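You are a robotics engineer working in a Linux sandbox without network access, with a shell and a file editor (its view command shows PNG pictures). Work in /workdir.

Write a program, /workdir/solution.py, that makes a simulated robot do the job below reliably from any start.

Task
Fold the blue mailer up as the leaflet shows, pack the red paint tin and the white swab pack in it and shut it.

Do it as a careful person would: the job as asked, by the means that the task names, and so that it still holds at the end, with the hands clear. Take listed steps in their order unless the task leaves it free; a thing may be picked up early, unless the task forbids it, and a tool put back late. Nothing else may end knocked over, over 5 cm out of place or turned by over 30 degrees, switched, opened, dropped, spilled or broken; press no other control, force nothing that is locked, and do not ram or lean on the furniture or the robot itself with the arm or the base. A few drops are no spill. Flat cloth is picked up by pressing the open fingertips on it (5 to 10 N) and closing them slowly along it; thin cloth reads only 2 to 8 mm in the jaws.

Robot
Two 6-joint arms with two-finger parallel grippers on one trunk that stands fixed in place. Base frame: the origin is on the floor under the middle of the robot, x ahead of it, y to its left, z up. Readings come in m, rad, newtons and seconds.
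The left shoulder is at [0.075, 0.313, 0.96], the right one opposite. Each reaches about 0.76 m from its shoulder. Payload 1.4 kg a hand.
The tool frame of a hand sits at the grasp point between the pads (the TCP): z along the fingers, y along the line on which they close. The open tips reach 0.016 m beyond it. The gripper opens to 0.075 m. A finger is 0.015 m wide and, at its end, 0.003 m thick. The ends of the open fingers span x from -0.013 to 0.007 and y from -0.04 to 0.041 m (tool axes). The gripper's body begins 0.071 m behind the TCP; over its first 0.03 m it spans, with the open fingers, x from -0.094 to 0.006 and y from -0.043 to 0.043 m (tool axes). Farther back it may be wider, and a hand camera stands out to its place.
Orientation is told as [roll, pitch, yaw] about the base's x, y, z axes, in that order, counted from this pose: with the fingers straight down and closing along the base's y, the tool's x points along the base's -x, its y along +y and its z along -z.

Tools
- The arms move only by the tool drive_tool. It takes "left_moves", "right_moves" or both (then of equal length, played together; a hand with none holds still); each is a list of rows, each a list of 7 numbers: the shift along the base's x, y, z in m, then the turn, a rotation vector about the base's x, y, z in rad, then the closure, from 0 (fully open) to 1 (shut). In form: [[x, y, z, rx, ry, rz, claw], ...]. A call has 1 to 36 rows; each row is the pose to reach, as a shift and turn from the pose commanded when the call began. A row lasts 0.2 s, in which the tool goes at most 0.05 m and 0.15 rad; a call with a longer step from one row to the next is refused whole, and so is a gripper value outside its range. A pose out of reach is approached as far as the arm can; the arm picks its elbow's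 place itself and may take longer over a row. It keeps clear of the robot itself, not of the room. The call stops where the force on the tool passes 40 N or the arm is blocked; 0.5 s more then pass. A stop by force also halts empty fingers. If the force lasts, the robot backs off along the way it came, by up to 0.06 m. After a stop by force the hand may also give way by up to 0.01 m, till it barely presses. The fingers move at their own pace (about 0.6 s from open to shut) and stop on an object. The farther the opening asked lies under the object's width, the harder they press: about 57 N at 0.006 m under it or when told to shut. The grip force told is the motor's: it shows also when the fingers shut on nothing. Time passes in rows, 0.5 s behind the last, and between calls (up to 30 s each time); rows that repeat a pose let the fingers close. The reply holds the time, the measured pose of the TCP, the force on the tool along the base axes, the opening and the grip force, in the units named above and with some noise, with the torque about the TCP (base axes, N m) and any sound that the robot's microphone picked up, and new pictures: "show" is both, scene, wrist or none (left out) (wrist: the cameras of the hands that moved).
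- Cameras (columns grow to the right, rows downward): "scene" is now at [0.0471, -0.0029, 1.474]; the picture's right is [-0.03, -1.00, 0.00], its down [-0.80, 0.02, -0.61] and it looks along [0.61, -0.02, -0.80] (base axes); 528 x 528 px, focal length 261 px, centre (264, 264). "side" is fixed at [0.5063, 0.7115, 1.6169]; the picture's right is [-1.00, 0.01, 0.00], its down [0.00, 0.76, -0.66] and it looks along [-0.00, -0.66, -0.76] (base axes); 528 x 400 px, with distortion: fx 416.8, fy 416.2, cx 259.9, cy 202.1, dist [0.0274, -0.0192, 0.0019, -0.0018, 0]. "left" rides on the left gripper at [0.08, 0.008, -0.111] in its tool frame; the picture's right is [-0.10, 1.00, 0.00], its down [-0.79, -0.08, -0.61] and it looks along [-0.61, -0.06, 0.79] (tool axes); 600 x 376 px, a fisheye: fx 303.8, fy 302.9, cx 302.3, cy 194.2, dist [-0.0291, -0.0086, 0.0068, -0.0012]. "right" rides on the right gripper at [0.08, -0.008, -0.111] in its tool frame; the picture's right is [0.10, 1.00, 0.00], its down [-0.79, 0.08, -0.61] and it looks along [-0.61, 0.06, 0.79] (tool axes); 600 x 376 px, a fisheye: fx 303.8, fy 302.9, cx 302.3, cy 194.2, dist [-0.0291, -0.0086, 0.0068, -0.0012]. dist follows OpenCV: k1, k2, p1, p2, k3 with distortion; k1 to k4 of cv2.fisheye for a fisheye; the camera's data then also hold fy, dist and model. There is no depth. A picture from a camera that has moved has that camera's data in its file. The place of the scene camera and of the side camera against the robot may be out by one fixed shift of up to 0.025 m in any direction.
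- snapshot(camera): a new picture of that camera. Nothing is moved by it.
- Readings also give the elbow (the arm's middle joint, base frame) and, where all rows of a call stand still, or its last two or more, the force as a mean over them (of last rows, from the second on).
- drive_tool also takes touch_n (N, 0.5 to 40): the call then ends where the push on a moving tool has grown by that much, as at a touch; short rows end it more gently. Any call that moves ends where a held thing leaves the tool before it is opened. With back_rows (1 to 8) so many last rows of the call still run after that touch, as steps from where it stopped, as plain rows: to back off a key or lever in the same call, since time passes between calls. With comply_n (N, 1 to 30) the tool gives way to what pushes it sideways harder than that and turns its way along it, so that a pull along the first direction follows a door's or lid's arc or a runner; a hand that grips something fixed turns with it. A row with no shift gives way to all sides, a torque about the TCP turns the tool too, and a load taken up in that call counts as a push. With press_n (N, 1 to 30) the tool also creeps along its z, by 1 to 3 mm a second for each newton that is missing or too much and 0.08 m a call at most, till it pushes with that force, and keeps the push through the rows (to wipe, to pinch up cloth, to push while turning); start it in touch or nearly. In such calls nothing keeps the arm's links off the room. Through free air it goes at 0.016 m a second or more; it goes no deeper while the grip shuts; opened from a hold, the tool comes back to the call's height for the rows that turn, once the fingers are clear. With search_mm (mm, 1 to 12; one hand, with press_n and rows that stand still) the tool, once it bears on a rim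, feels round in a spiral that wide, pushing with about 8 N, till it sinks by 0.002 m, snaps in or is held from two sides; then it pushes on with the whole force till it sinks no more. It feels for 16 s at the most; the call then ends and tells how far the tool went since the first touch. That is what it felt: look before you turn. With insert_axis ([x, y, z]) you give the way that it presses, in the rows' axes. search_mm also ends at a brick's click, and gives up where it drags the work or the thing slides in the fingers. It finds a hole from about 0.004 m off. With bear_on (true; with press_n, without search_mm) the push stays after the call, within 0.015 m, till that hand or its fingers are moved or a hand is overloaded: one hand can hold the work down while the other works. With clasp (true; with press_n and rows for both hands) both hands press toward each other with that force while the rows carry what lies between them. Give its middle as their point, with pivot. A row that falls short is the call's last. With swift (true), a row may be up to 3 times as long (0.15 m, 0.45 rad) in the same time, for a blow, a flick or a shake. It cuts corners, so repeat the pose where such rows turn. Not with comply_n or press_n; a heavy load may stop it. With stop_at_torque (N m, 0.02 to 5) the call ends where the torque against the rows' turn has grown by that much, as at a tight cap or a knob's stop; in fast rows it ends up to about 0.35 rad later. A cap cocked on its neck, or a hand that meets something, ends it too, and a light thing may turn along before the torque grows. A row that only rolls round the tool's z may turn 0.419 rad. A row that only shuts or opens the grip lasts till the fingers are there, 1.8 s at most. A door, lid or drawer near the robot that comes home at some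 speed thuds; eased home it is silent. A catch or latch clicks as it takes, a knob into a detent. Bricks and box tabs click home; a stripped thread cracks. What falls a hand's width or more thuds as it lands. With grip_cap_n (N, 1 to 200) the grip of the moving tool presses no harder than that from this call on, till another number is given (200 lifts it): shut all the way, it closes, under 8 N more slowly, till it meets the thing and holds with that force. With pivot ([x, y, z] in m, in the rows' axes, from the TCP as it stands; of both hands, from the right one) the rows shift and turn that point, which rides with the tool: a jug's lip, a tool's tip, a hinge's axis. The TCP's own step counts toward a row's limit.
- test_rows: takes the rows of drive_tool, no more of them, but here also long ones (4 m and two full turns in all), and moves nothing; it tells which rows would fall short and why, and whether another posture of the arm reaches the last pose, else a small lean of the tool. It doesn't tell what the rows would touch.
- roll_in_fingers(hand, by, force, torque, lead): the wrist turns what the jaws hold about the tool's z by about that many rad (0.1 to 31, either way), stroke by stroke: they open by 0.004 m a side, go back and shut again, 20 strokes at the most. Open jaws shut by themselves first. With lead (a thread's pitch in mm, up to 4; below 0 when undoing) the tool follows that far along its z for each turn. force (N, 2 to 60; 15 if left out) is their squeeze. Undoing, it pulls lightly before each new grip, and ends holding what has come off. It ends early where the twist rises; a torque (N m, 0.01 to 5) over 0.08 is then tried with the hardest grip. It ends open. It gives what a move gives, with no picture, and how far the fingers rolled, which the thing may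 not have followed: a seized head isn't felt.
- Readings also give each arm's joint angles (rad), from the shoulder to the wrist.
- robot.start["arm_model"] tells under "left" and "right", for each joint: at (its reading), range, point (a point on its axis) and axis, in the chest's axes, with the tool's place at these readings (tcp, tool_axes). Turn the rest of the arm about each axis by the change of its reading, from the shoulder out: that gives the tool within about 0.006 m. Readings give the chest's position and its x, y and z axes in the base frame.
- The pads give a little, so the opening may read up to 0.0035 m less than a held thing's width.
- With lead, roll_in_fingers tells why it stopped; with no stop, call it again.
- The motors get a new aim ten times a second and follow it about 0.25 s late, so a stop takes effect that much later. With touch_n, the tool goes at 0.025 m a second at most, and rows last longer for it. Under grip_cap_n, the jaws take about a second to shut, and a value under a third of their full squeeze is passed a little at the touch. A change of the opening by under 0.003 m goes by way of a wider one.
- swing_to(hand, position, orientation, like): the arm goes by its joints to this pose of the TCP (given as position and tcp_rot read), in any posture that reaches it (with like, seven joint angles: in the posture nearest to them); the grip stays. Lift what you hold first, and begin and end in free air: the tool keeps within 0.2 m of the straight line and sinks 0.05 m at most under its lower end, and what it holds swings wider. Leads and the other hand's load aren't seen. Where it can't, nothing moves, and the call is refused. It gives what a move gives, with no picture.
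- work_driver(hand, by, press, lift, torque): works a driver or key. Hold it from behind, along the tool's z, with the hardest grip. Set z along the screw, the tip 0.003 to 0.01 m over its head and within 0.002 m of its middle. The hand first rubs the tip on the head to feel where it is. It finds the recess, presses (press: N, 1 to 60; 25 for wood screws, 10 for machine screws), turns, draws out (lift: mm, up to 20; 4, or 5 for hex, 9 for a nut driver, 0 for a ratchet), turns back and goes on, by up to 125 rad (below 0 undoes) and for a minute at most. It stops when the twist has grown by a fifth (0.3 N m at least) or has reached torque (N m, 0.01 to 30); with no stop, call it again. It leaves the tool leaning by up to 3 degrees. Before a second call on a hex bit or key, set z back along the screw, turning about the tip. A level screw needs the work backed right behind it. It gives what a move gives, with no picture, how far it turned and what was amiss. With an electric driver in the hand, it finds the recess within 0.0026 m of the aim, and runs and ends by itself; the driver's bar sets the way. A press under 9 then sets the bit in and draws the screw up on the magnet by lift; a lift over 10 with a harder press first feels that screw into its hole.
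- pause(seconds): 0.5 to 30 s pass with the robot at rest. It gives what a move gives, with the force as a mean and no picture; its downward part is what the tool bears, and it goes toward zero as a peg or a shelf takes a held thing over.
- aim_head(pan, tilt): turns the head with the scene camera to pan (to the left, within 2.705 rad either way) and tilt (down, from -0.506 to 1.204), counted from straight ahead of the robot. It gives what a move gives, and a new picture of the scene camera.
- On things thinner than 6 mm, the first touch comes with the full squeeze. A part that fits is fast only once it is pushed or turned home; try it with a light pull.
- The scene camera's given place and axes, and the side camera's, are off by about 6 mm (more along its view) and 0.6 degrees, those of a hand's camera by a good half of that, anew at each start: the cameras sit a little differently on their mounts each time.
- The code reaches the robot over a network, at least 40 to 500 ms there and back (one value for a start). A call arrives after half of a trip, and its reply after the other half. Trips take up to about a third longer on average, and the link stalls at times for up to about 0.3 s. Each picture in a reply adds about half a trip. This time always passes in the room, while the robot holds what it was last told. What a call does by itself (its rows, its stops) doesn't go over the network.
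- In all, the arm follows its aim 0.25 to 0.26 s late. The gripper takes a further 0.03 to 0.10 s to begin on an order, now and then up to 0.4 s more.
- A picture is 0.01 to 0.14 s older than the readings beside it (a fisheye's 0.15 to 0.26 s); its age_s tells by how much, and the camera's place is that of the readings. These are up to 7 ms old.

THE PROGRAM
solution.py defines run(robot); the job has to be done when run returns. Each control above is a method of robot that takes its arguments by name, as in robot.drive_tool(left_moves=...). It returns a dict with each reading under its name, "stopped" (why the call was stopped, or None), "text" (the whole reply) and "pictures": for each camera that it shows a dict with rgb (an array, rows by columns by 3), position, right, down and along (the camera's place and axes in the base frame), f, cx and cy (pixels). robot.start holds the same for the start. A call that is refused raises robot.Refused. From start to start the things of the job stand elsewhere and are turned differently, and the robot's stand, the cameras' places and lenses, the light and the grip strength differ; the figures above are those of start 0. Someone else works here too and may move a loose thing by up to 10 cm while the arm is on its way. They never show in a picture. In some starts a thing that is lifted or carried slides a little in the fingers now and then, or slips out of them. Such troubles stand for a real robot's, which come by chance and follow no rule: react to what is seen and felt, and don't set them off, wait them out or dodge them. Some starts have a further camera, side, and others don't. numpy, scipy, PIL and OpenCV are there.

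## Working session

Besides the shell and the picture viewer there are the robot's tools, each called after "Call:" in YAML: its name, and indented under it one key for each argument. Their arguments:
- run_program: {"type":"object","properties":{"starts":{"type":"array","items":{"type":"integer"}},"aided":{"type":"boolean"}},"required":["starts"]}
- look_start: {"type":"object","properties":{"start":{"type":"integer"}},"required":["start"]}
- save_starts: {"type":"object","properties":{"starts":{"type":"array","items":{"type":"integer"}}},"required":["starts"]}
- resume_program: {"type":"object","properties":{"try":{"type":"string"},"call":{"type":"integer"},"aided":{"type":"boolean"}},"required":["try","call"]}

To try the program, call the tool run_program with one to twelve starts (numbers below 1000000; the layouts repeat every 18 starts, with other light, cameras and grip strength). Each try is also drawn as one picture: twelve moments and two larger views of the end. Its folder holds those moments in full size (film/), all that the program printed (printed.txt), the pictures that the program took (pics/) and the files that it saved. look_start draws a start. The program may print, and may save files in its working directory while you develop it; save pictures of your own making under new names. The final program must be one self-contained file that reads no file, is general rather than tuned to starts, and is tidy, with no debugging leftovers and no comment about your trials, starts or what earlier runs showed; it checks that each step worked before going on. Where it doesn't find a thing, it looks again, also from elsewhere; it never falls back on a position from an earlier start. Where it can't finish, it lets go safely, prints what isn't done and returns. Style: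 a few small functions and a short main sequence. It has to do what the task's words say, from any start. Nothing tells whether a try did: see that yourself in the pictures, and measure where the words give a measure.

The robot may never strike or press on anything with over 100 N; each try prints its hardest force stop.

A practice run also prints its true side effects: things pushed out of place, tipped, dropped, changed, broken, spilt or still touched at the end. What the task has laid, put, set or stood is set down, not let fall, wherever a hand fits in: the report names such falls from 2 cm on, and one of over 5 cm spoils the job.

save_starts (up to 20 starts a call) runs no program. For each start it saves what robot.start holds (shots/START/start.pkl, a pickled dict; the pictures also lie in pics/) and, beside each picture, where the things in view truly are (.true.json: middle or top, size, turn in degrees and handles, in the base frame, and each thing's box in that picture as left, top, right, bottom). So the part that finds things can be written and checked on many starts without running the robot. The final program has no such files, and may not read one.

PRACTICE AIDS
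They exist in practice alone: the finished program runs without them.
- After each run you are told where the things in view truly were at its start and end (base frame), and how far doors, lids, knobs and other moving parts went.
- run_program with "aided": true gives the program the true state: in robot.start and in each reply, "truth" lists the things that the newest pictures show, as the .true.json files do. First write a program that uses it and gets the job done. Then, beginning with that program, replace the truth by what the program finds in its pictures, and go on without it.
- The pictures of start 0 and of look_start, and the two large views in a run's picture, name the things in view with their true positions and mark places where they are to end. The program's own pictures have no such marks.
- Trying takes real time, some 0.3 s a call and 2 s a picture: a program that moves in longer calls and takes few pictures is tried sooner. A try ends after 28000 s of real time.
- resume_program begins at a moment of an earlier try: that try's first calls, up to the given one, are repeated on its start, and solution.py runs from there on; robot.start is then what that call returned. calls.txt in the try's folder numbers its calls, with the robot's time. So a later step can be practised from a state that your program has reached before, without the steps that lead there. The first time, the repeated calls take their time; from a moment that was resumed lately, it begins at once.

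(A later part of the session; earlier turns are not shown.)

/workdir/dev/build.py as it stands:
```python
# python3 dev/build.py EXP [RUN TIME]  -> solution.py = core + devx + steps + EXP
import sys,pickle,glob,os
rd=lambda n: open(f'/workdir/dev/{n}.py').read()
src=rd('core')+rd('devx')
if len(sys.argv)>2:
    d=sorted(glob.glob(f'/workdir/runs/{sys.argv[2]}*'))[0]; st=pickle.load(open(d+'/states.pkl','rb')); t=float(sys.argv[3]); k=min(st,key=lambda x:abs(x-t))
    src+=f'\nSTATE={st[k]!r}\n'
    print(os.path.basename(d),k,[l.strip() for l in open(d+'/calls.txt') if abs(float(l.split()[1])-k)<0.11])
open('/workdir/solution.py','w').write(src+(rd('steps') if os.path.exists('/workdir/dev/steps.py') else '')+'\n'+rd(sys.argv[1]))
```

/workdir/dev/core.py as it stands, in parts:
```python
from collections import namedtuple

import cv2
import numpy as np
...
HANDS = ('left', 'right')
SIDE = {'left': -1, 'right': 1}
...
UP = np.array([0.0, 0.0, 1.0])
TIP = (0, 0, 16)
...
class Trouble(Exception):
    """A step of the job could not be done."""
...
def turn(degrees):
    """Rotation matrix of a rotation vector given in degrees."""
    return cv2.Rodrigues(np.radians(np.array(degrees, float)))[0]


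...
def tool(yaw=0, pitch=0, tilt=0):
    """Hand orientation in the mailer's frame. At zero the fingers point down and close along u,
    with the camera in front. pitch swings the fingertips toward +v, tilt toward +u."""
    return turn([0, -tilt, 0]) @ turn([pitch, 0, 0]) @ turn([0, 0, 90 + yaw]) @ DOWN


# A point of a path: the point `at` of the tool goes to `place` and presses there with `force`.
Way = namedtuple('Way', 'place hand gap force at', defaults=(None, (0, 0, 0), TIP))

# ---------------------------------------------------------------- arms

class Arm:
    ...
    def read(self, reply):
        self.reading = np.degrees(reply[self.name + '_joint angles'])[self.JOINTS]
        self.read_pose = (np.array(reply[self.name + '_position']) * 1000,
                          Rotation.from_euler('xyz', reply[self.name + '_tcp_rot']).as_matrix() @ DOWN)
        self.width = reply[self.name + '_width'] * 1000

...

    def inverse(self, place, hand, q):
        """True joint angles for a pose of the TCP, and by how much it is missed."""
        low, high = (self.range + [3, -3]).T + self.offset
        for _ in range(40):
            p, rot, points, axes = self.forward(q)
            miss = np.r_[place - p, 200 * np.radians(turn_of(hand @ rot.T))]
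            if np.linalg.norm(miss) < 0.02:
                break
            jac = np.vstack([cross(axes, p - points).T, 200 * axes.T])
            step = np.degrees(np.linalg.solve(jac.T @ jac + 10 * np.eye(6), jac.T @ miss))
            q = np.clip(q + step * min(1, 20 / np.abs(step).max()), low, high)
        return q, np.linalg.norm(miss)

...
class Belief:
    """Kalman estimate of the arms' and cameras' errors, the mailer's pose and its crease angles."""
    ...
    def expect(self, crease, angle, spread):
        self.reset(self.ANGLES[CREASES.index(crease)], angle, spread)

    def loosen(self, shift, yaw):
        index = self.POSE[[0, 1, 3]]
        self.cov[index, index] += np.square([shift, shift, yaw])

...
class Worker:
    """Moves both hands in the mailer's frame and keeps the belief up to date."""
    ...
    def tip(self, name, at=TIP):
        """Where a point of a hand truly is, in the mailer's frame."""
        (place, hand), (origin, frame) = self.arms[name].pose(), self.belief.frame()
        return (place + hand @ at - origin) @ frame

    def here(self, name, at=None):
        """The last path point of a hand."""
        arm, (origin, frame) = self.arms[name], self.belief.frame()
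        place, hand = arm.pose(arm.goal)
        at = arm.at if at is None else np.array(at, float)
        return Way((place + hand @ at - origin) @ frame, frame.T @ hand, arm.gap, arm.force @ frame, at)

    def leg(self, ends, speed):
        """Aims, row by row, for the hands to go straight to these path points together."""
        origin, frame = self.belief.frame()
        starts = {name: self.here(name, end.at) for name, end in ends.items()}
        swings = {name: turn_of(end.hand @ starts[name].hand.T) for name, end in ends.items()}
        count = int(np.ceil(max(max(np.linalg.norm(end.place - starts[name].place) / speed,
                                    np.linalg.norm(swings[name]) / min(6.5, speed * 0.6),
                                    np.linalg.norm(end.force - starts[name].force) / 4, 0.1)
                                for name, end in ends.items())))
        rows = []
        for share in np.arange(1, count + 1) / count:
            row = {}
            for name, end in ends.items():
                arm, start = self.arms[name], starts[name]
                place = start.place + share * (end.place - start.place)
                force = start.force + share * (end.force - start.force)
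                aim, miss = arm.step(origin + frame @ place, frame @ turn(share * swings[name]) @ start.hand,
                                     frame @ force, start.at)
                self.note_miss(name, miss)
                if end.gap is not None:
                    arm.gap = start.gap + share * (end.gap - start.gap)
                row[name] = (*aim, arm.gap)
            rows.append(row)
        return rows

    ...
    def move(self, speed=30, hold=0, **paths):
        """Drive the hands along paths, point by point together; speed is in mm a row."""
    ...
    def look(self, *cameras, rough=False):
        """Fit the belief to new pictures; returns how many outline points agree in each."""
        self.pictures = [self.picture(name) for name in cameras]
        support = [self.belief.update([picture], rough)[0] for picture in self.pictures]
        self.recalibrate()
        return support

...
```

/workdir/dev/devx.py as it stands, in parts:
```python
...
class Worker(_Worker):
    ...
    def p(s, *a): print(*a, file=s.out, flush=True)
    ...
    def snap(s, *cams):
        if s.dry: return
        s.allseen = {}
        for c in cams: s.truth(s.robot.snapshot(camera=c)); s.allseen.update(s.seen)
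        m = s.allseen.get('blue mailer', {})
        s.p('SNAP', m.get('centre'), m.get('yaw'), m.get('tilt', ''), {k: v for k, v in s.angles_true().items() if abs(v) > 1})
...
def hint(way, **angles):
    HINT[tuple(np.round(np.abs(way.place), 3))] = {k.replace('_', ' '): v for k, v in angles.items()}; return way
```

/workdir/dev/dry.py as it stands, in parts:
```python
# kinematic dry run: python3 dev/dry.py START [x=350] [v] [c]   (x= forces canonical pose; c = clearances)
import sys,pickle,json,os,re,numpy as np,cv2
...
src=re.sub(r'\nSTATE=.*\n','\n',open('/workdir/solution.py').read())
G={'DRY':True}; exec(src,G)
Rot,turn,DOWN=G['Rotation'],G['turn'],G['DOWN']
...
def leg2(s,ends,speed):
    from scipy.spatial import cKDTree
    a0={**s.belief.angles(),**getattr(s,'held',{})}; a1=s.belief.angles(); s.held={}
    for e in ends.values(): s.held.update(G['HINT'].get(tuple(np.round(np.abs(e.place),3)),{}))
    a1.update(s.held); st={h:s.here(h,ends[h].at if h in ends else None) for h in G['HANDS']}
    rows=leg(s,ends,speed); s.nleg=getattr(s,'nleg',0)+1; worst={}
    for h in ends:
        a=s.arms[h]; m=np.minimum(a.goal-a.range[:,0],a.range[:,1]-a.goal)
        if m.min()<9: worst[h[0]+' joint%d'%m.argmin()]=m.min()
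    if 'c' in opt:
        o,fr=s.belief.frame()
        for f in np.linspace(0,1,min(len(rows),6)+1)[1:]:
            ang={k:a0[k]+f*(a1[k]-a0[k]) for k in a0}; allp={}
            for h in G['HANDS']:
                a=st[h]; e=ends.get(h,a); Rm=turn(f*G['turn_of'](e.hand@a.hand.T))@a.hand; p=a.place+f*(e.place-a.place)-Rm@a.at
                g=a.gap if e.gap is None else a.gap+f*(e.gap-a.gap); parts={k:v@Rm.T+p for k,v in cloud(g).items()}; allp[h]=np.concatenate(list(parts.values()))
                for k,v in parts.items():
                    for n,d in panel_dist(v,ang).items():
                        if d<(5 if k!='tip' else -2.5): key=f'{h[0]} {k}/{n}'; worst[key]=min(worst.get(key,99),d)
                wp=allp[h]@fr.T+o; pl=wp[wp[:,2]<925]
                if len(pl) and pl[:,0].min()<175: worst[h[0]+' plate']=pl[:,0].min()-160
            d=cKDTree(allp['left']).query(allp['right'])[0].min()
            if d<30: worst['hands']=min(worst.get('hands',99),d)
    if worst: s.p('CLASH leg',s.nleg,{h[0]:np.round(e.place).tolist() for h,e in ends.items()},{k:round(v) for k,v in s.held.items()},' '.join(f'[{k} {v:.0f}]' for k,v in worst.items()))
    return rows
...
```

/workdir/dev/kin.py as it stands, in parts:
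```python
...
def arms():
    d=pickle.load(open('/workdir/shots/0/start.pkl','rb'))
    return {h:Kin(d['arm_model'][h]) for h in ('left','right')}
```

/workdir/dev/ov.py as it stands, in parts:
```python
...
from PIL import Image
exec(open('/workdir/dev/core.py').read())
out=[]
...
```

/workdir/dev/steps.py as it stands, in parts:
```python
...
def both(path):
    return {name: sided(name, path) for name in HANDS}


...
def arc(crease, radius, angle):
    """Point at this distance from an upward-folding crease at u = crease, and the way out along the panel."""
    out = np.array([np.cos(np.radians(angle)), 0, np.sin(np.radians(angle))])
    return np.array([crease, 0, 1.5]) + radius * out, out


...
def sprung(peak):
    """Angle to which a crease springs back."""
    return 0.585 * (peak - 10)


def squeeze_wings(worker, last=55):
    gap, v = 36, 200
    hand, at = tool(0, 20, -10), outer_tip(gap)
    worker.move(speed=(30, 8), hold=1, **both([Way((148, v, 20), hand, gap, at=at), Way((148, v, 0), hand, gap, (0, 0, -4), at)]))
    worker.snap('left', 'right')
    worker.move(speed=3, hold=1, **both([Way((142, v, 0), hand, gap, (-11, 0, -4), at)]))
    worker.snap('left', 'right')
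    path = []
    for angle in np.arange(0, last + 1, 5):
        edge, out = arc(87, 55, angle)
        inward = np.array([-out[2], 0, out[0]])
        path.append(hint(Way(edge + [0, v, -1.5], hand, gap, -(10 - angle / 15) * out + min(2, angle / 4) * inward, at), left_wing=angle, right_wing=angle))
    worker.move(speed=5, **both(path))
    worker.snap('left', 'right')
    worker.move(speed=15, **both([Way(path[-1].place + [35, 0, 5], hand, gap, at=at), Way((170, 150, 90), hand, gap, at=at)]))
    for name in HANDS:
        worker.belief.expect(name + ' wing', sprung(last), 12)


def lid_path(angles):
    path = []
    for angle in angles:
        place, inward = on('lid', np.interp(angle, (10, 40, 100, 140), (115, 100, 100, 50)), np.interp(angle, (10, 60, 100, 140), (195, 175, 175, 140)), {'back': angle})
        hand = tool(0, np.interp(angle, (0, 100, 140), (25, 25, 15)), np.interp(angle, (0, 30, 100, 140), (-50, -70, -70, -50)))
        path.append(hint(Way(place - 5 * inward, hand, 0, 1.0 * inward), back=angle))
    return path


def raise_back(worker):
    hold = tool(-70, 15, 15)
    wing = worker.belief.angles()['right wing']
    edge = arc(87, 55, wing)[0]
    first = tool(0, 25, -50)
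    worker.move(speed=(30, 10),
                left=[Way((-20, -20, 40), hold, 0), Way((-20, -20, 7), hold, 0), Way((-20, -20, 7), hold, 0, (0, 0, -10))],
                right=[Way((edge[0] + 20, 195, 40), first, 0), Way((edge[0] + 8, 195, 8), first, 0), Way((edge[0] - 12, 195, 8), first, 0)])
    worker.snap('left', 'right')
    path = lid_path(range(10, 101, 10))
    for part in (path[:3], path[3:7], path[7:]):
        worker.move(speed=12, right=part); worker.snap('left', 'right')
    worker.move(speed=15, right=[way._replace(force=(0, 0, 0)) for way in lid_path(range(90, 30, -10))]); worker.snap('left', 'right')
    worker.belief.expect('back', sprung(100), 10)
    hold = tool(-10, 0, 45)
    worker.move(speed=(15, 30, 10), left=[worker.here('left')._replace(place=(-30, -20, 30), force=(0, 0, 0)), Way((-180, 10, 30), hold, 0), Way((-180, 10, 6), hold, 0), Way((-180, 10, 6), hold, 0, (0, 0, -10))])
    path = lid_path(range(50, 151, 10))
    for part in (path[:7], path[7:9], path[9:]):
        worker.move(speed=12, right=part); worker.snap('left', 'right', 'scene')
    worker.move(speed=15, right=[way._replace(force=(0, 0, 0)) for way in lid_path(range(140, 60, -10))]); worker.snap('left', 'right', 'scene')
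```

```bash
cd /workdir; python3 - <<'E'
s=open('dev/steps.py').read()
s=s.replace("def squeeze_wings",'''def rest_height(hand, gap=0):
    """Height of the middle of the fingertips when their lowest corner is at zero."""
    return -min(hand[2] @ [x, y * (gap / 2 + 3), 0] for x in (-9, 6) for y in (-1, 1))


def slide(worker, goal, spot=(135, 20)):
    """Press on both side panels and slide the mailer to (x, y), square to the robot."""
    belief, index = worker.belief, Belief.POSE[[0, 1, 3]]
    for _ in range(4):
        *now, yaw = belief.mean[index]
        back, swing = turn(-yaw * UP), turn((-90 - yaw) * UP)
        shift = back @ [*np.subtract(goal, now), 0]
        if np.linalg.norm(shift) < 10 and abs(yaw + 90) < 2.5:
            return
        down, drag = {}, {}
        for name, s in SIDE.items():
            place = np.array([s * spot[0], spot[1], 0])
            reach = np.linalg.norm((back.T @ place)[:2] + now - worker.arms[name].points[0, :2])
            hand = swing @ tool(0, np.clip((reach - 400) / 3.5, 0, 35), -25 * s)
            place = place + (3 + rest_height(hand)) * UP
            target = swing @ place + shift
            pull = 3 * (target - place) / max(np.linalg.norm(target - place), 10) - 4 * UP
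            down[name] = [Way(place + 40 * UP, hand, 0), Way(place, hand, 0, -4 * UP)]
            drag[name] = [Way(place, hand, 0, pull), Way(target, hand, 0, pull)]
        worker.move(speed=(30, 10), **down)
        worker.move(speed=12, **drag)
        for _ in range(2):
            lag = {name: drag[name][-1].place - worker.tip(name) for name in HANDS}
            if max(np.linalg.norm(miss[:2]) for miss in lag.values()) > 4:
                worker.move(speed=8, **{name: [drag[name][-1]._replace(force=worker.here(name).force + 0.3 * lag[name] * [1, 1, 0])]
                                        for name in HANDS})
        worker.move(speed=15, **{name: [way._replace(force=-3 * UP), way._replace(place=way.place + 110 * UP, force=0 * UP)]
                                 for name, (_, way) in drag.items()})
        belief.mean[index] = *goal, -90
        belief.loosen(4 + 0.1 * np.linalg.norm(shift), 1.5 + 0.1 * abs(yaw + 90))
        worker.look(*HANDS, 'scene', rough=True)
    raise Trouble('the mailer does not slide into place')


def squeeze_wings''').replace("tool(0, 20, -10), outer","tool(0, 35, -10), outer")
open('dev/steps.py','w').write(s)
s=open('dev/core.py').read()
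s=s.replace("        low, high = (self.range + [3, -3]).T + self.offset\n","        low, high = (self.range + [3, -3]).T + self.offset\n        low[2] = 45\n")
s=s.replace("    def inverse(self, place, hand, q):\n        \"\"\"True joint angles for a pose of the TCP, and by how much it is missed.\"\"\"","    def inverse(self, place, hand, q):\n        \"\"\"True joint angles for a pose of the TCP, and by how much it is missed.\n        The elbow stays bent, because the stretched arm shakes.\"\"\"")
open('dev/core.py','w').write(s)
s=open('dev/dry.py').read()
s=s.replace("m=np.minimum(a.goal-a.range[:,0],a.range[:,1]-a.goal)","m=np.minimum(a.goal-a.range[:,0],a.range[:,1]-a.goal); m[2]=a.goal[2]-45")
open('dev/dry.py','w').write(s)
E
cat > dev/e7.py <<'E'
def run(robot):
    w=Worker(robot); B=w.belief
    slide(w,(float(globals().get('X',330)),0))
    squeeze_wings(w); B.loosen(5,1); w.look('left','right',rough=True)
    raise_back(w)
E
sed -i "s/^G={'DRY':True}; exec(src,G)/G={'DRY':True}; G.update({a.split('=')[0]:float(a.split('=')[1]) for a in sys.argv[2:] if a[0].isupper()}); exec(src,G)/" dev/dry.py
python3 dev/build.py e7 019 17.6; for a in "10" "14 X=385" "15 X=290" "5 X=350"; do python3 dev/dry.py $a c | grep "MISS\|joint\|plate\|time" | cut -c1-150 | head -8; done
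```

```text
019_start10 17.6 ['8 17.6 s drive_tool']
time 48
time 52
time 49
leg 1 {'l': [-135, 20, 44], 'r': [135, 20, 44]} {} [l plate -40]
leg 2 {'l': [-135, 20, 4], 'r': [135, 20, 4]} {} [l plate -41]
leg 3 {'l': [-135, 20, 4], 'r': [135, 20, 4]} {} [l plate -41]
leg 4 {'l': [-138, 132, 4], 'r': [81, -27, 4]} {} [l plate 4]
leg 24 {'l': [-20, -20, 40], 'r': [156, 195, 40]} {} [l plate 12]
leg 25 {'l': [-20, -20, 7], 'r': [144, 195, 8]} {} [l plate 12]
leg 26 {'l': [-20, -20, 7], 'r': [124, 195, 8]} {} [l plate 12] [r finger/right wing -2]
time 53
```

```bash
cd /workdir; python3 - <<'E'
s=open('dev/steps.py').read()
s=s.replace("hand = swing @ tool(0, np.clip((reach - 400) / 3.5, 0, 35), -25 * s)","hand = swing @ tool(55 * s, np.clip((reach - 400) / 3.5, 0, 40), -15 * s)")
s=s.replace("def slide(worker, goal, spot=(135, 20)):","def slide(worker, goal):").replace("place = np.array([s * spot[0], spot[1], 0])","place = np.array([s * 125, 90 if now[0] < 340 else 20, 0])")
open('dev/steps.py','w').write(s)
E
python3 dev/build.py e7 019 17.6; for a in "14 X=385" "15 X=290" "5 X=350" "9 X=295" "0 X=370"; do python3 dev/dry.py $a c | grep "MISS\|joint\|plate -\|time" | cut -c1-150 | head -5; done
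```

```text
019_start10 17.6 ['8 17.6 s drive_tool']
time 52
time 50
leg 54 {'r': [75, 15, 90]} {'back': 120} [r finger/right wing -0] [r plate -3] [r tip/lid -3] [r tip/right wing -3] [r finger/lid 2]
leg 55 {'r': [62, 6, 74]} {'back': 130} [r tip/lid -3] [r finger/lid -1] [r finger/right wing -1] [r plate -7]
leg 56 {'r': [50, 1, 59]} {'back': 140} [r finger/lid 2] [r finger/right wing 3] [r plate -7]
leg 57 {'r': [50, -8, 48]} {'back': 150} [r finger/lid 5] [r plate -16]
time 54
time 50
leg 55 {'r': [62, 6, 74]} {'back': 130} [r tip/lid -3] [r finger/lid -1] [r finger/right wing -1] [r plate -2]
leg 56 {'r': [50, 1, 59]} {'back': 140} [r finger/lid 2] [r finger/right wing 3] [r plate -2]
leg 57 {'r': [50, -8, 48]} {'back': 150} [r finger/lid 5] [r plate -11]
leg 58 {'r': [50, 1, 59]} {'back': 140} [r finger/lid 4] [r plate -2]
time 52
```

Call:
resume_program:
  try: "019_start10"
  call: 10
  aided: true

```text
start 10: the program crashed; ended at 78 s after 32 calls; force stops 0; side effects: none; picture: runs/025_start10/film.png
truly, at the start (base frame, m): blue mailer middle [0.344, -0.004, 0.741], turned -76.0 degrees; red paint tin middle [0.382, 0.308, 0.749], turned 156.0 degrees; blue mailer inside top [0.348, -0.003, 0.743], turned -76.0 degrees; white swab pack middle [0.27, -0.332, 0.75], turned -10.0 degrees; blue mailer right wall top middle [0.385, -0.166, 0.741], turned to 0.0 degrees (shut 90.0, open 0.0); blue mailer right inner wall middle [0.394, -0.2, 0.741], turned to 0.0 degrees (shut 90.0, open 0.0); blue mailer right outer wall middle [0.376, -0.131, 0.741], turned to -0.0 degrees (shut 90.0, open 0.0); blue mailer right front ear middle [0.287, -0.144, 0.741], turned to -0.0 degrees (shut 90.0, open 0.0); blue mailer right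 back ear middle [0.461, -0.1, 0.741], turned to 0.0 degrees (shut 90.0, open 0.0); blue mailer left front ear middle [0.227, 0.091, 0.741], turned to -0.0 degrees (shut 90.0, open 0.0); blue mailer left outer wall middle [0.312, 0.123, 0.741], turned to -0.0 degrees (shut 90.0, open 0.0); blue mailer left wall top middle [0.303, 0.157, 0.741], turned to 0.0 degrees (shut 90.0, open 0.0); blue mailer front wall middle [0.256, -0.027, 0.741], turned to 0.0 degrees (shut 90.0, open 0.0); blue mailer left inner wall middle [0.294, 0.192, 0.741], turned to 0.0 degrees (shut 90.0, open 0.0); blue mailer left back ear middle [0.402, 0.135, 0.741], turned to 0.0 degrees (shut 90.0, open 0.0); blue mailer back wall middle [0.433, 0.018, 0.741], turned to -0.0 degrees (shut 90.0, open 0.0)
truly, at the end (base frame, m): blue mailer middle [0.317, -0.006, 0.742], turned -85.0 degrees; red paint tin middle [0.382, 0.308, 0.749], turned 156.0 degrees; blue mailer inside top [0.321, -0.005, 0.743], turned -85.0 degrees; white swab pack middle [0.27, -0.332, 0.75], turned -10.0 degrees; blue mailer left back ear middle [0.397, 0.122, 0.742], turned to -0.0 degrees (shut 90.0, open 0.0); blue mailer right back ear middle [0.417, -0.119, 0.742], turned to 0.0 degrees (shut 90.0, open 0.0); blue mailer left lid wing middle [0.49, 0.12, 0.742], turned to 0.1 degrees (shut 90.0, open 0.0); blue mailer right outer wall middle [0.328, -0.136, 0.742], turned to 0.0 degrees (shut 90.0, open 0.0); blue mailer right wall top middle [0.33, -0.172, 0.742], turned to 0.3 degrees (shut 90.0, open 0.0); blue mailer right lid wing middle [0.507, -0.102, 0.742], turned to 0.0 degrees (shut 90.0, open 0.0); blue mailer left outer wall middle [0.307, 0.125, 0.742], turned to 0.0 degrees (shut 90.0, open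 0.0); blue mailer right inner wall middle [0.333, -0.207, 0.742], turned to -0.0 degrees (shut 90.0, open 0.0); blue mailer left wall top middle [0.304, 0.161, 0.742], turned to 0.3 degrees (shut 90.0, open 0.0); blue mailer left inner wall middle [0.301, 0.196, 0.742], turned to -0.0 degrees (shut 90.0, open 0.0); blue mailer back wall middle [0.408, 0.002, 0.742], turned to -0.0 degrees (shut 90.0, open 0.0); blue mailer lid middle [0.498, 0.009, 0.741], turned to 0.0 degrees (shut 90.0, open 0.0)
truly, parts that move: blue mailer right wall top turns from 90 (shut) to 0 (open) degrees: 0 at the start, 0 to 0.3 on the way, 0.3 at the end; blue mailer right inner wall turns from 90 (shut) to 0 (open) degrees: 0 at the start, 0 to 0 on the way, -0 at the end; blue mailer right outer wall turns from 90 (shut) to 0 (open) degrees: -0 at the start, -0 to -0 on the way, 0 at the end; blue mailer right front ear turns from 90 (shut) to 0 (open) degrees: -0 at the start, -0 to -0 on the way, 0 at the end; blue mailer right back ear turns from 90 (shut) to 0 (open) degrees: 0 at the start, -0.1 to 0 on the way, 0 at the end; blue mailer left front ear turns from 90 (shut) to 0 (open) degrees: -0 at the start, -0 to -0 on the way, 0 at the end; blue mailer left outer wall turns from 90 (shut) to 0 (open) degrees: -0 at the start, -0 to -0 on the way, 0 at the end; blue mailer left wall top turns from 90 (shut) to 0 (open) degrees: 0 at the start, 0 to 0.4 on the way, 0.3 at the end
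Traceback (most recent call last):
  File "solution.py", line 761, in run
    slide(w,(float(globals().get('X',330)),0))
    ~~~~~^^^^^^^^^^^^^^^^^^^^^^^^^^^^^^^^^^^^^
  File "solution.py", line 707, in slide
    raise Trouble('the mailer does not slide into place')
<run_path>.Trouble: the mailer does not slide into place
```

```bash
cd /workdir; cat $(ls -d runs/* | tail -1)/out.txt | cut -c1-260
```

```text
t=23.2 l at [-130.3   14.1    5.1] err [-5.2 -5.9  0.4] F [ 0.2 -0.  -7.9] w0.0 
t=23.2 r at [126.8  12.9   5.8] err [ 1.9 -7.2  1.1] F [ 0.5  1.4 -7.7] w0.0 
t=25.6 l at [-132.7   29.4    4.8] err [-7.8 -1.   0.1] F [ 1.7  3.3 -4.9] w0.0 
t=25.6 r at [118.4 -20.4   6.6] err [ 1.5 12.1  1.8] F [-0.9 -6.1 -4.7] w0.0 
t=26.9 l at [-116.4   46.6    6.1] err [ 8.5 16.2  1.4] F [ 2.   2.  -1.1] w0.0 
t=26.9 r at [116.4 -37.2   7.1] err [-0.4 -4.6  2.4] F [-2.1 -6.1 -9.4] w0.0 
t=28.4 l at [-113.8   45.     5.3] err [11.2 14.6  0.6] F [-3.7 -3.9 -6. ] w0.0 
t=28.4 r at [115.  -43.5   6.3] err [ -1.8 -10.9   1.5] F [-1.4 -2.3 -8.1] w0.0 
t=31.4 l at [-127.3   31.3  114. ] err [-2.3  1.  -0.7] F [-0.4 -0.2  1.9] w0.0 
t=31.4 r at [115.8 -33.1 114.9] err [-1.1 -0.7  0.1] F [-0.1 -0.1  1.5] w0.0 
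LOOK ('left', 'right', 'scene') [175, 178, 218] [330.3  -3.2 738.5 -86.2] true [0.322, -0.004, 0.742] -86.0 
t=38.5 l at [-129.4   82.9    2.9] err [-4.4 -7.1 -1.8] F [ 0.3  1.9 -6.8] w0.0 
t=38.5 r at [128.6  82.6   5.4] err [ 3.6 -7.5  0.6] F [ 0.7 -0.1 -7.7] w0.0 
t=40.0 l at [-128.2   90.6    3.5] err [-6.3 -7.4 -1.3] F [ 3.1  6.6 -4.5] w0.0 
t=40.0 r at [128.8  81.9   6. ] err [1.3 0.5 1.2] F [ 0.5 -4.1 -7.1] w0.0 
t=41.2 l at [-108.6  127.5    8.5] err [13.2 29.5  3.8] F [ 0.9  1.2 -0.5] w0.0 
t=41.2 r at [127.9  81.3   6.4] err [ 0.4 -0.1  1.6] F [ 0.5 -3.6 -8.4] w0.0 
t=42.9 l at [-114.4  107.7    3.6] err [ 7.6  9.7 -1.1] F [-1.8 -5.  -8.9] w0.0 
t=42.9 r at [127.8  80.4   6. ] err [ 0.4 -1.   1.2] F [-0.5 -1.1 -7.2] w0.0 
t=45.9 l at [-123.    96.8  112.9] err [-1.1 -1.1 -1.8] F [-0.3  0.4  2.1] w0.0 
t=45.9 r at [129.3  82.4 112.8] err [ 1.8  0.8 -2.1] F [-2.2  1.2  2.1] w0.0 
LOOK ('left', 'right', 'scene') [184, 182, 254] [329.1  -2.9 739.7 -86.2] true [0.321, -0.004, 0.742] -87.0 
t=53.4 l at [-128.5   81.9    3.9] err [-3.5 -8.  -0.8] F [ 0.4  1.  -6.4] w0.0 
t=53.4 r at [129.3  82.8   5.6] err [ 4.3 -7.3  0.8] F [-0.3  1.2 -8.2] w0.0 
t=54.8 l at [-128.4   91.7    3.5] err [-6.8 -7.4 -1.3] F [ 1.9  6.  -3.7] w0.0 
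t=54.8 r at [129.3  81.5   5.4] err [ 1.5 -1.3  0.7] F [ 0.6 -1.9 -7.4] w0.0 
t=56.1 l at [-106.2  131.7    9.9] err [15.3 32.7  5.1] F [ 2.6  3.2 -1.5] w0.0 
t=56.1 r at [129.2  82.5   6.3] err [ 1.4 -0.3  1.5] F [ 1.4 -4.8 -5.8] w0.0 
t=57.8 l at [-116.   107.3    3.5] err [ 5.8  8.3 -1.2] F [ -3.5  -6.4 -11.3] w0.0 
t=57.8 r at [128.3  81.4   5.7] err [ 0.5 -1.4  0.9] F [-1.  -2.1 -6.5] w0.0 
t=60.8 l at [-122.6   98.6  112.2] err [-0.9 -0.4 -2.6] F [-1.  -0.6  1.1] w0.0 
t=60.8 r at [129.5  84.2 112.7] err [ 1.8  1.3 -2.2] F [ 0.8 -2.7  0.7] w0.0 
LOOK ('left', 'right', 'scene') [183, 183, 259] [329.   -2.7 740.2 -86.6] true [0.321, -0.004, 0.742] -87.0 
t=68.3 l at [-127.8   82.     3.2] err [-2.7 -7.9 -1.5] F [ 1.2  1.8 -6.6] w0.0 
t=68.3 r at [128.1  82.    5. ] err [ 3.2 -8.1  0.3] F [ 0.1 -0.5 -8.8] w0.0 
t=69.7 l at [-128.1   87.3    4. ] err [ -5.9 -11.   -0.7] F [ 1.9  5.  -4.2] w0.0 
t=69.7 r at [128.5  82.    5.6] err [ 1.2 -1.8  0.8] F [ 1.  -4.3 -6.4] w0.0 
t=71.1 l at [-105.1  134.9   11.7] err [16.9 36.6  7. ] F [-1.  -1.3  0.3] w0.0 
t=71.1 r at [129.  82.   6.] err [ 1.7 -1.7  1.3] F [ 1.6 -2.3 -5.6] w0.0 
t=73.0 l at [-115.6  106.3    4. ] err [ 6.7  8.  -0.7] F [-3.3 -4.7 -4.2] w0.0 
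t=73.0 r at [127.3  81.1   5.2] err [ 0.  -2.7  0.4] F [-0.5  3.4 -5.5] w0.0 
t=76.1 l at [-121.9   97.6  112.6] err [ 0.3 -0.6 -2.1] F [-0.3 -0.4  2.2] w0.0 
t=76.1 r at [128.   83.  113.4] err [ 0.8 -1.  -1.5] F [-0.2  1.2  1. ] w0.0 
LOOK ('left', 'right', 'scene') [182, 186, 246] [324.9  -4.5 740.4 -85.1] true [0.317, -0.006, 0.742] -85.0 
```

```bash
cd /workdir; python3 - <<'E'
s=open('dev/steps.py').read()
old=s[s.index('def slide'):s.index('def lid_path')]
new='''def corner(hand, way, gap=0):
    """The corner of the fingertips that reaches farthest this way."""
    return max(((x, y * (gap / 2 + 3), 16) for x in (-9, 6) for y in (-1, 1)), key=lambda point: hand @ point @ way)


def clamp(worker, u, v, hands, force):
    """Set the shut fingertips on the table beside two opposite edges and clamp the blank between them."""
    land, press = {}, {}
    for name, s in SIDE.items():
        hand = hands[name]
        at = corner(hand, (-0.2 * s, 0, -1))
        land[name] = [Way((s * (u + 10), v, w), hand, 0, (0, 0, f), at) for w, f in ((30, 0), (4, 0), (-2, 0), (0, -4))]
        press[name] = [Way((s * (u + 3), v, 0), hand, 0, (-s * force, 0, -4), at)]
    worker.move(speed=(30, 15, 4), **land)
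    worker.move(speed=3, hold=1, **press)
    span = worker.tip('right', press['right'][0].at)[0] - worker.tip('left', press['left'][0].at)[0]
    worker.p('SPAN', span - 2 * u)
    return {name: path[0] for name, path in press.items()} if span > 2 * u - 4 else None


def let_go(worker, out=20, up=110):
    paths = {}
    for name, s in SIDE.items():
        way = worker.here(name)
        way = way._replace(place=worker.tip(name, way.at), force=np.zeros(3))
        paths[name] = [way._replace(place=way.place + [s * out, 0, w]) for w in (5, up)]
    worker.move(speed=(10, 30), **paths)


def slide(worker, goal):
    """Take the flat blank by its back ears and slide it to (x, y), square to the robot."""
    belief, index = worker.belief, Belief.POSE[[0, 1, 3]]
    for _ in range(4):
        *now, yaw = belief.mean[index]
        back, swing = turn(-yaw * UP), turn((-90 - yaw) * UP)
        shift = back @ [*np.subtract(goal, now), 0]
        if np.linalg.norm(shift) < 15 and abs(yaw + 90) < 4:
            return
        hands = {}
        for name, s in SIDE.items():
            reach = np.linalg.norm((back.T @ [s * 150, 88, 0])[:2] + now - worker.arms[name].points[0, :2])
            hands[name] = tool(30 * s, np.clip((reach - 420) / 3.8, 5, 48), -15 * s)
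        held = clamp(worker, 148, 86, hands, 9)
        if held:
            paths = {name: [] for name in HANDS}
            for share in np.linspace(0, 1, 6):
                part = turn(share * (-90 - yaw) * UP)
                for name, way in held.items():
                    paths[name].append(way._replace(place=part @ way.place + share * shift, hand=part @ way.hand,
                                                    force=part @ (way.force * [0.75, 1, 0.25])))
            worker.move(speed=10, hold=1, **paths)
            worker.snap('left', 'right')
            belief.mean[index] = *goal, -90
        let_go(worker)
        belief.loosen(8 + 0.1 * np.linalg.norm(shift), 3 + 0.1 * abs(yaw + 90))
        worker.look(*HANDS, 'scene', rough=True)
    raise Trouble('the mailer does not slide into place')


def squeeze_wings(worker, last=55):
    held = clamp(worker, 142, 192, {name: tool(0, 33, -12 * s) for name, s in SIDE.items()}, 11)
    worker.snap('left', 'right')
    path = []
    for angle in np.arange(0, last + 1, 5):
        edge, out = arc(87, 55, angle)
        inward = np.array([-out[2], 0, out[0]])
        path.append(hint(held['right']._replace(place=edge + [3, 192, -1.5], force=-(9 - angle / 15) * out + min(2, angle / 4) * inward), left_wing=angle, right_wing=angle))
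    worker.move(speed=5, **both(path))
    worker.snap('left', 'right')
    let_go(worker, 35, 50)
    for name in HANDS:
        worker.belief.expect(name + ' wing', sprung(last), 12)


'''
s=s.replace(old,new)
s=s.replace("Way((-20, -20, 40), hold, 0), Way((-20, -20, 7), hold, 0), Way((-20, -20, 7), hold","Way((-20, -20, 40), hold, 0), Way((-20, -20, 3), hold, 0), Way((-20, -20, 5), hold")
open('dev/steps.py','w').write(s)
E
python3 dev/build.py e7 019 17.6; for a in "14 X=385" "15 X=290" "5 X=350" "9 X=295" "0 X=370"; do python3 dev/dry.py $a c | grep "MISS\|joint\|plate -\|time\|cam/" | cut -c1-150 | head -4; done
```

```text
019_start10 17.6 ['8 17.6 s drive_tool']Traceback (most recent call last):
  File "/workdir/dev/dry.py", line 73, in <module>
    r=R(int(sys.argv[1])); G['run'](r); print('time',round(r.t))
                           ~~~~~~~~^^^
  File "<string>", line 781, in run
  File "<string>", line 724, in slide
TypeError: can't multiply sequence by non-int of type 'list'
Traceback (most recent call last):
  File "/workdir/dev/dry.py", line 73, in <module>
    r=R(int(sys.argv[1])); G['run'](r); print('time',round(r.t))
                           ~~~~~~~~^^^
  File "<string>", line 781, in run
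  File "<string>", line 724, in slide
TypeError: can't multiply sequence by non-int of type 'list'
Traceback (most recent call last):
  File "/workdir/dev/dry.py", line 73, in <module>
    r=R(int(sys.argv[1])); G['run'](r); print('time',round(r.t))
                           ~~~~~~~~^^^
  File "<string>", line 781, in run
  File "<string>", line 724, in slide
TypeError: can't multiply sequence by non-int of type 'list'
Traceback (most recent call last):
  File "/workdir/dev/dry.py", line 73, in <module>
    r=R(int(sys.argv[1])); G['run'](r); print('time',round(r.t))
                           ~~~~~~~~^^^
  File "<string>", line 781, in run
  File "<string>", line 724, in slide
TypeError: can't multiply sequence by non-int of type 'list'
Traceback (most recent call last):
  File "/workdir/dev/dry.py", line 73, in <module>
    r=R(int(sys.argv[1])); G['run'](r); print('time',round(r.t))
                           ~~~~~~~~^^^
  File "<string>", line 781, in run
  File "<string>", line 724, in slide
TypeError: can't multiply sequence by non-int of type 'list'
```

```bash
cd /workdir; python3 - <<'E'
s=open('dev/core.py').read()
old=s[s.index("# A point of a path"):s.index("# ---------------------------------------------------------------- arms")]
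new='''class Way:
    """A point of a path: the point `at` of the tool goes to `place` and presses there with `force`."""

    def __init__(self, place, hand, gap=0, force=(0, 0, 0), at=TIP):
        self.place, self.force, self.at = (np.array(vector, float) for vector in (place, force, at))
        self.hand, self.gap = hand, gap

    def but(self, **changes):
        return Way(**{**vars(self), **changes})

    def moved(self, *shift, **changes):
        return self.but(place=self.place + shift, **changes)


'''
s=s.replace(old,new).replace("from collections import namedtuple\n\n","")
s=s.replace("""                if end.gap is not None:
                    arm.gap = start.gap""","""                arm.gap = start.gap""")
open('dev/core.py','w').write(s)
s=open('dev/steps.py').read().replace('._replace(','.but('); open('dev/steps.py','w').write(s)
E
python3 dev/build.py e7 019 17.6; for a in "14 X=385" "15 X=290" "5 X=350" "9 X=295" "0 X=370"; do python3 dev/dry.py $a c 2>&1 | grep "MISS\|joint\|plate -\|time\|cam/\|Error" | cut -c1-150 | head -4; done
```

```text
019_start10 17.6 ['8 17.6 s drive_tool']
time 55
leg 3 {'l': [-158, 86, -2], 'r': [158, 86, -2]} {} [l cam/table 1] [l cam/left inner 1]
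leg 4 {'l': [-158, 86, 0], 'r': [158, 86, 0]} {} [l cam/table 3] [l cam/left inner 3]
leg 5 {'l': [-151, 86, 0], 'r': [151, 86, 0]} {} [l cam/table 3] [l cam/left inner 3]
time 52
leg 1 {'l': [-158, 86, 30], 'r': [158, 86, 30]} {} [l plate -28]
leg 2 {'l': [-158, 86, 4], 'r': [158, 86, 4]} {} [l plate -28]
leg 3 {'l': [-158, 86, -2], 'r': [158, 86, -2]} {} [l plate -29]
time 56
leg 3 {'l': [-158, 86, -2], 'r': [158, 86, -2]} {} [l cam/table 1] [l cam/left inner 1]
leg 4 {'l': [-158, 86, 0], 'r': [158, 86, 0]} {} [l cam/table 3] [l cam/left inner 3]
leg 5 {'l': [-151, 86, 0], 'r': [151, 86, 0]} {} [l cam/table 3] [l cam/left inner 3]
time 52
leg 1 {'l': [-158, 86, 30], 'r': [158, 86, 30]} {} [r plate -25]
leg 2 {'l': [-158, 86, 4], 'r': [158, 86, 4]} {} [r plate -25]
leg 3 {'l': [-158, 86, -2], 'r': [158, 86, -2]} {} [r plate -25]
time 54
```

Call:
resume_program:
  try: "019_start10"
  call: 10
  aided: true

```text
start 10: the program crashed; ended at 75 s after 30 calls; force stops 0; side effects: none; picture: runs/026_start10/film.png
truly, at the start (base frame, m): blue mailer middle [0.344, -0.004, 0.741], turned -76.0 degrees; red paint tin middle [0.382, 0.308, 0.749], turned 156.0 degrees; blue mailer inside top [0.348, -0.003, 0.743], turned -76.0 degrees; white swab pack middle [0.27, -0.332, 0.75], turned -10.0 degrees; blue mailer right wall top middle [0.385, -0.166, 0.741], turned to 0.0 degrees (shut 90.0, open 0.0); blue mailer right inner wall middle [0.394, -0.2, 0.741], turned to 0.0 degrees (shut 90.0, open 0.0); blue mailer right outer wall middle [0.376, -0.131, 0.741], turned to -0.0 degrees (shut 90.0, open 0.0); blue mailer right front ear middle [0.287, -0.144, 0.741], turned to -0.0 degrees (shut 90.0, open 0.0); blue mailer right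 back ear middle [0.461, -0.1, 0.741], turned to 0.0 degrees (shut 90.0, open 0.0); blue mailer left front ear middle [0.227, 0.091, 0.741], turned to -0.0 degrees (shut 90.0, open 0.0); blue mailer left outer wall middle [0.312, 0.123, 0.741], turned to -0.0 degrees (shut 90.0, open 0.0); blue mailer left wall top middle [0.303, 0.157, 0.741], turned to 0.0 degrees (shut 90.0, open 0.0); blue mailer front wall middle [0.256, -0.027, 0.741], turned to 0.0 degrees (shut 90.0, open 0.0); blue mailer left inner wall middle [0.294, 0.192, 0.741], turned to 0.0 degrees (shut 90.0, open 0.0); blue mailer left back ear middle [0.402, 0.135, 0.741], turned to 0.0 degrees (shut 90.0, open 0.0); blue mailer back wall middle [0.433, 0.018, 0.741], turned to -0.0 degrees (shut 90.0, open 0.0)
truly, at the end (base frame, m): blue mailer middle [0.305, 0.055, 0.742], turned -76.0 degrees; red paint tin middle [0.382, 0.308, 0.749], turned 156.0 degrees; blue mailer inside top [0.309, 0.056, 0.743], turned -76.0 degrees; white swab pack middle [0.27, -0.332, 0.75], turned -10.0 degrees; blue mailer right inner wall middle [0.356, -0.141, 0.742], turned to 0.0 degrees (shut 90.0, open 0.0); blue mailer back wall middle [0.394, 0.078, 0.741], turned to 0.0 degrees (shut 90.0, open 0.0); blue mailer right wall top middle [0.347, -0.107, 0.742], turned to -0.0 degrees (shut 90.0, open 0.0); blue mailer left back ear middle [0.362, 0.195, 0.742], turned to 0.0 degrees (shut 90.0, open 0.0); blue mailer lid middle [0.481, 0.1, 0.741], turned to -0.0 degrees (shut 90.0, open 0.0); blue mailer left lid wing middle [0.454, 0.208, 0.742], turned to 0.0 degrees (shut 90.0, open 0.0); blue mailer right outer wall middle [0.338, -0.072, 0.742], turned to 0.0 degrees (shut 90.0, open 0.0); blue mailer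 right back ear middle [0.423, -0.04, 0.742], turned to 0.0 degrees (shut 90.0, open 0.0); blue mailer left outer wall middle [0.273, 0.182, 0.742], turned to 0.0 degrees (shut 90.0, open 0.0); blue mailer tuck flap middle [0.565, 0.122, 0.742], turned to 0.0 degrees (shut 90.0, open 0.0); blue mailer right lid wing middle [0.509, -0.007, 0.742], turned to 0.1 degrees (shut 90.0, open 0.0); blue mailer left wall top middle [0.264, 0.216, 0.742], turned to 0.0 degrees (shut 90.0, open 0.0)
truly, parts that move: blue mailer right wall top turns from 90 (shut) to 0 (open) degrees: 0 at the start, 0 to 0 on the way, -0 at the end; blue mailer right inner wall turns from 90 (shut) to 0 (open) degrees: 0 at the start, 0 to 0 on the way, 0 at the end; blue mailer right outer wall turns from 90 (shut) to 0 (open) degrees: -0 at the start, -0 to -0 on the way, 0 at the end; blue mailer right front ear turns from 90 (shut) to 0 (open) degrees: -0 at the start, -0 to -0 on the way, 0 at the end; blue mailer right back ear turns from 90 (shut) to 0 (open) degrees: 0 at the start, -0.1 to 0 on the way, 0 at the end; blue mailer left front ear turns from 90 (shut) to 0 (open) degrees: -0 at the start, -0 to -0 on the way, 0 at the end; blue mailer left outer wall turns from 90 (shut) to 0 (open) degrees: -0 at the start, -0 to 0.1 on the way, 0 at the end; blue mailer left wall top turns from 90 (shut) to 0 (open) degrees: 0 at the start, 0 to 0 on the way, 0 at the end
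Traceback (most recent call last):
  File "solution.py", line 789, in run
    slide(w,(float(globals().get('X',330)),0))
    ~~~~~^^^^^^^^^^^^^^^^^^^^^^^^^^^^^^^^^^^^^
  File "solution.py", line 739, in slide
    raise Trouble('the mailer does not slide into place')
<run_path>.Trouble: the mailer does not slide into place
```

```bash
cd /workdir; cat $(ls -d runs/* | tail -1)/out.txt | cut -c1-260
```

```text
t=22.6 l at [-158.1   85.5    0.6] err [-0.  -0.4  0.6] F [-1.7 -0.1 -4. ] w0.0 
t=22.6 r at [158.2  85.5   1.9] err [ 0.2 -0.6  1.9] F [ 0.4 -1.8 -7. ] w0.0 
t=24.4 l at [-110.1   84.    11.2] err [40.9 -1.7 11.3] F [ 1.2  2.2 -2.3] w0.0 
t=24.4 r at [100.   79.4   5.6] err [-50.8  -6.9   5.4] F [-1.1  0.  -6. ] w0.0 
SPAN -85.82761569761237
t=27.1 l at [-131.7   84.3  119.6] err [-1.4  0.3 -1.7] F [ 0.3 -0.2  1.9] w0.0 
t=27.1 r at [118.4  78.3 113.6] err [-1.6 -1.4 -2.1] F [-0.6 -0.3  1.5] w0.0 
LOOK ('left', 'right', 'scene') [161, 174, 242] [338.2  24.7 739.3 -74. ] true [0.33, 0.024, 0.742] -74.0 
t=34.1 l at [-159.6   85.7    0.3] err [-1.6 -0.2  0.3] F [-1.2 -0.4 -3.1] w0.0 
t=34.1 r at [157.9  86.3   3.3] err [-0.1  0.2  3.3] F [ 0.1 -4.4 -8.5] w0.0 
t=36.0 l at [-113.1   82.9    7. ] err [38.  -2.9  7. ] F [ 3.   3.2 -1.8] w0.0 
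t=36.0 r at [93.6 77.1  6.2] err [-57.2  -9.2   6. ] F [-0.2  0.5 -2.1] w0.0 
SPAN -89.27369684930352
t=38.7 l at [-135.5   82.1  116.3] err [-2.4 -0.7 -0.7] F [0.1 0.7 0.5] w0.0 
t=38.7 r at [114.1  76.4 114.2] err [ 0.6 -1.  -2.2] F [-0.5  4.   2.7] w0.0 
LOOK ('left', 'right', 'scene') [168, 178, 247] [329.4  40.5 739.6 -73.5] true [0.321, 0.04, 0.742] -74.0 
t=46.3 l at [-158.5   86.2    0.6] err [-0.5  0.2  0.6] F [-1.4 -2.1 -4.2] w0.0 
t=46.3 r at [158.1  85.7   3. ] err [ 0.1 -0.3  3. ] F [ 0.5 -1.  -7.6] w0.0 
t=48.1 l at [-143.8   83.3    1.8] err [ 7.3 -2.5  1.8] F [11.5  0.8 -4.7] w0.0 
t=48.1 r at [153.9  84.8   4.5] err [ 3.  -1.5  4.3] F [-11.6   4.   -8.9] w0.0 
SPAN 1.6861819033370011
t=51.6 l at [-47.3 103.7   7.5] err [ 34.2 -10.4   7.6] F [ 1.8  2.7 -0.4] w0.0 
t=51.6 r at [171.7  35.9   6.2] err [-36.5   6.8   6. ] F [-0.5 -2.6  0.6] w0.0 
SNAP [0.312, 0.047, 0.742] -75.0 0 {}
t=55.5 l at [-137.    83.8  116. ] err [-1.6 -1.5 -1.6] F [0.4 0.6 2.3] w0.0 
t=55.5 r at [133.3  81.8 115.9] err [-0.5 -1.  -0.5] F [ 0.5 -1.   1.3] w0.0 
LOOK ('left', 'right', 'scene') [164, 181, 229] [319.3  48.1 739.6 -74.7] true [0.312, 0.047, 0.742] -75.0 
t=63.2 l at [-160.9   84.5   -0. ] err [-2.9 -1.4 -0. ] F [ 0.4 -0.8 -4.3] w0.0 
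t=63.2 r at [157.9  85.9   3.7] err [-0.1 -0.2  3.7] F [-0.6  2.5 -6.8] w0.0 
t=65.0 l at [-146.7   82.2    1.7] err [ 4.3 -3.5  1.8] F [ 9.2  0.9 -4.4] w0.0 
t=65.0 r at [151.3  84.3   4. ] err [ 0.5 -2.   3.8] F [-12.4   4.4  -7. ] w0.0 
SPAN 2.05583421799372
t=68.3 l at [-39.9 109.8   6.7] err [ 33.9 -10.4   6.8] F [ 2.3  2.1 -1.4] w0.0 
t=68.3 r at [180.1  48.6   5.7] err [-37.4   7.5   5.5] F [ 0.2 -2.8  1.5] w0.0 
SNAP [0.305, 0.055, 0.742] -76.0 0 {}
t=72.3 l at [-136.7   83.7  115.7] err [-1.1 -0.8 -1. ] F [0.  0.7 1.3] w0.0 
t=72.3 r at [133.3  83.9 114.4] err [ 0.6 -0.2 -1.4] F [ 0.5 -2.9  1.8] w0.0 
LOOK ('left', 'right', 'scene') [160, 183, 226] [313.2  55.9 739.4 -75.1] true [0.305, 0.055, 0.742] -76.0 
```

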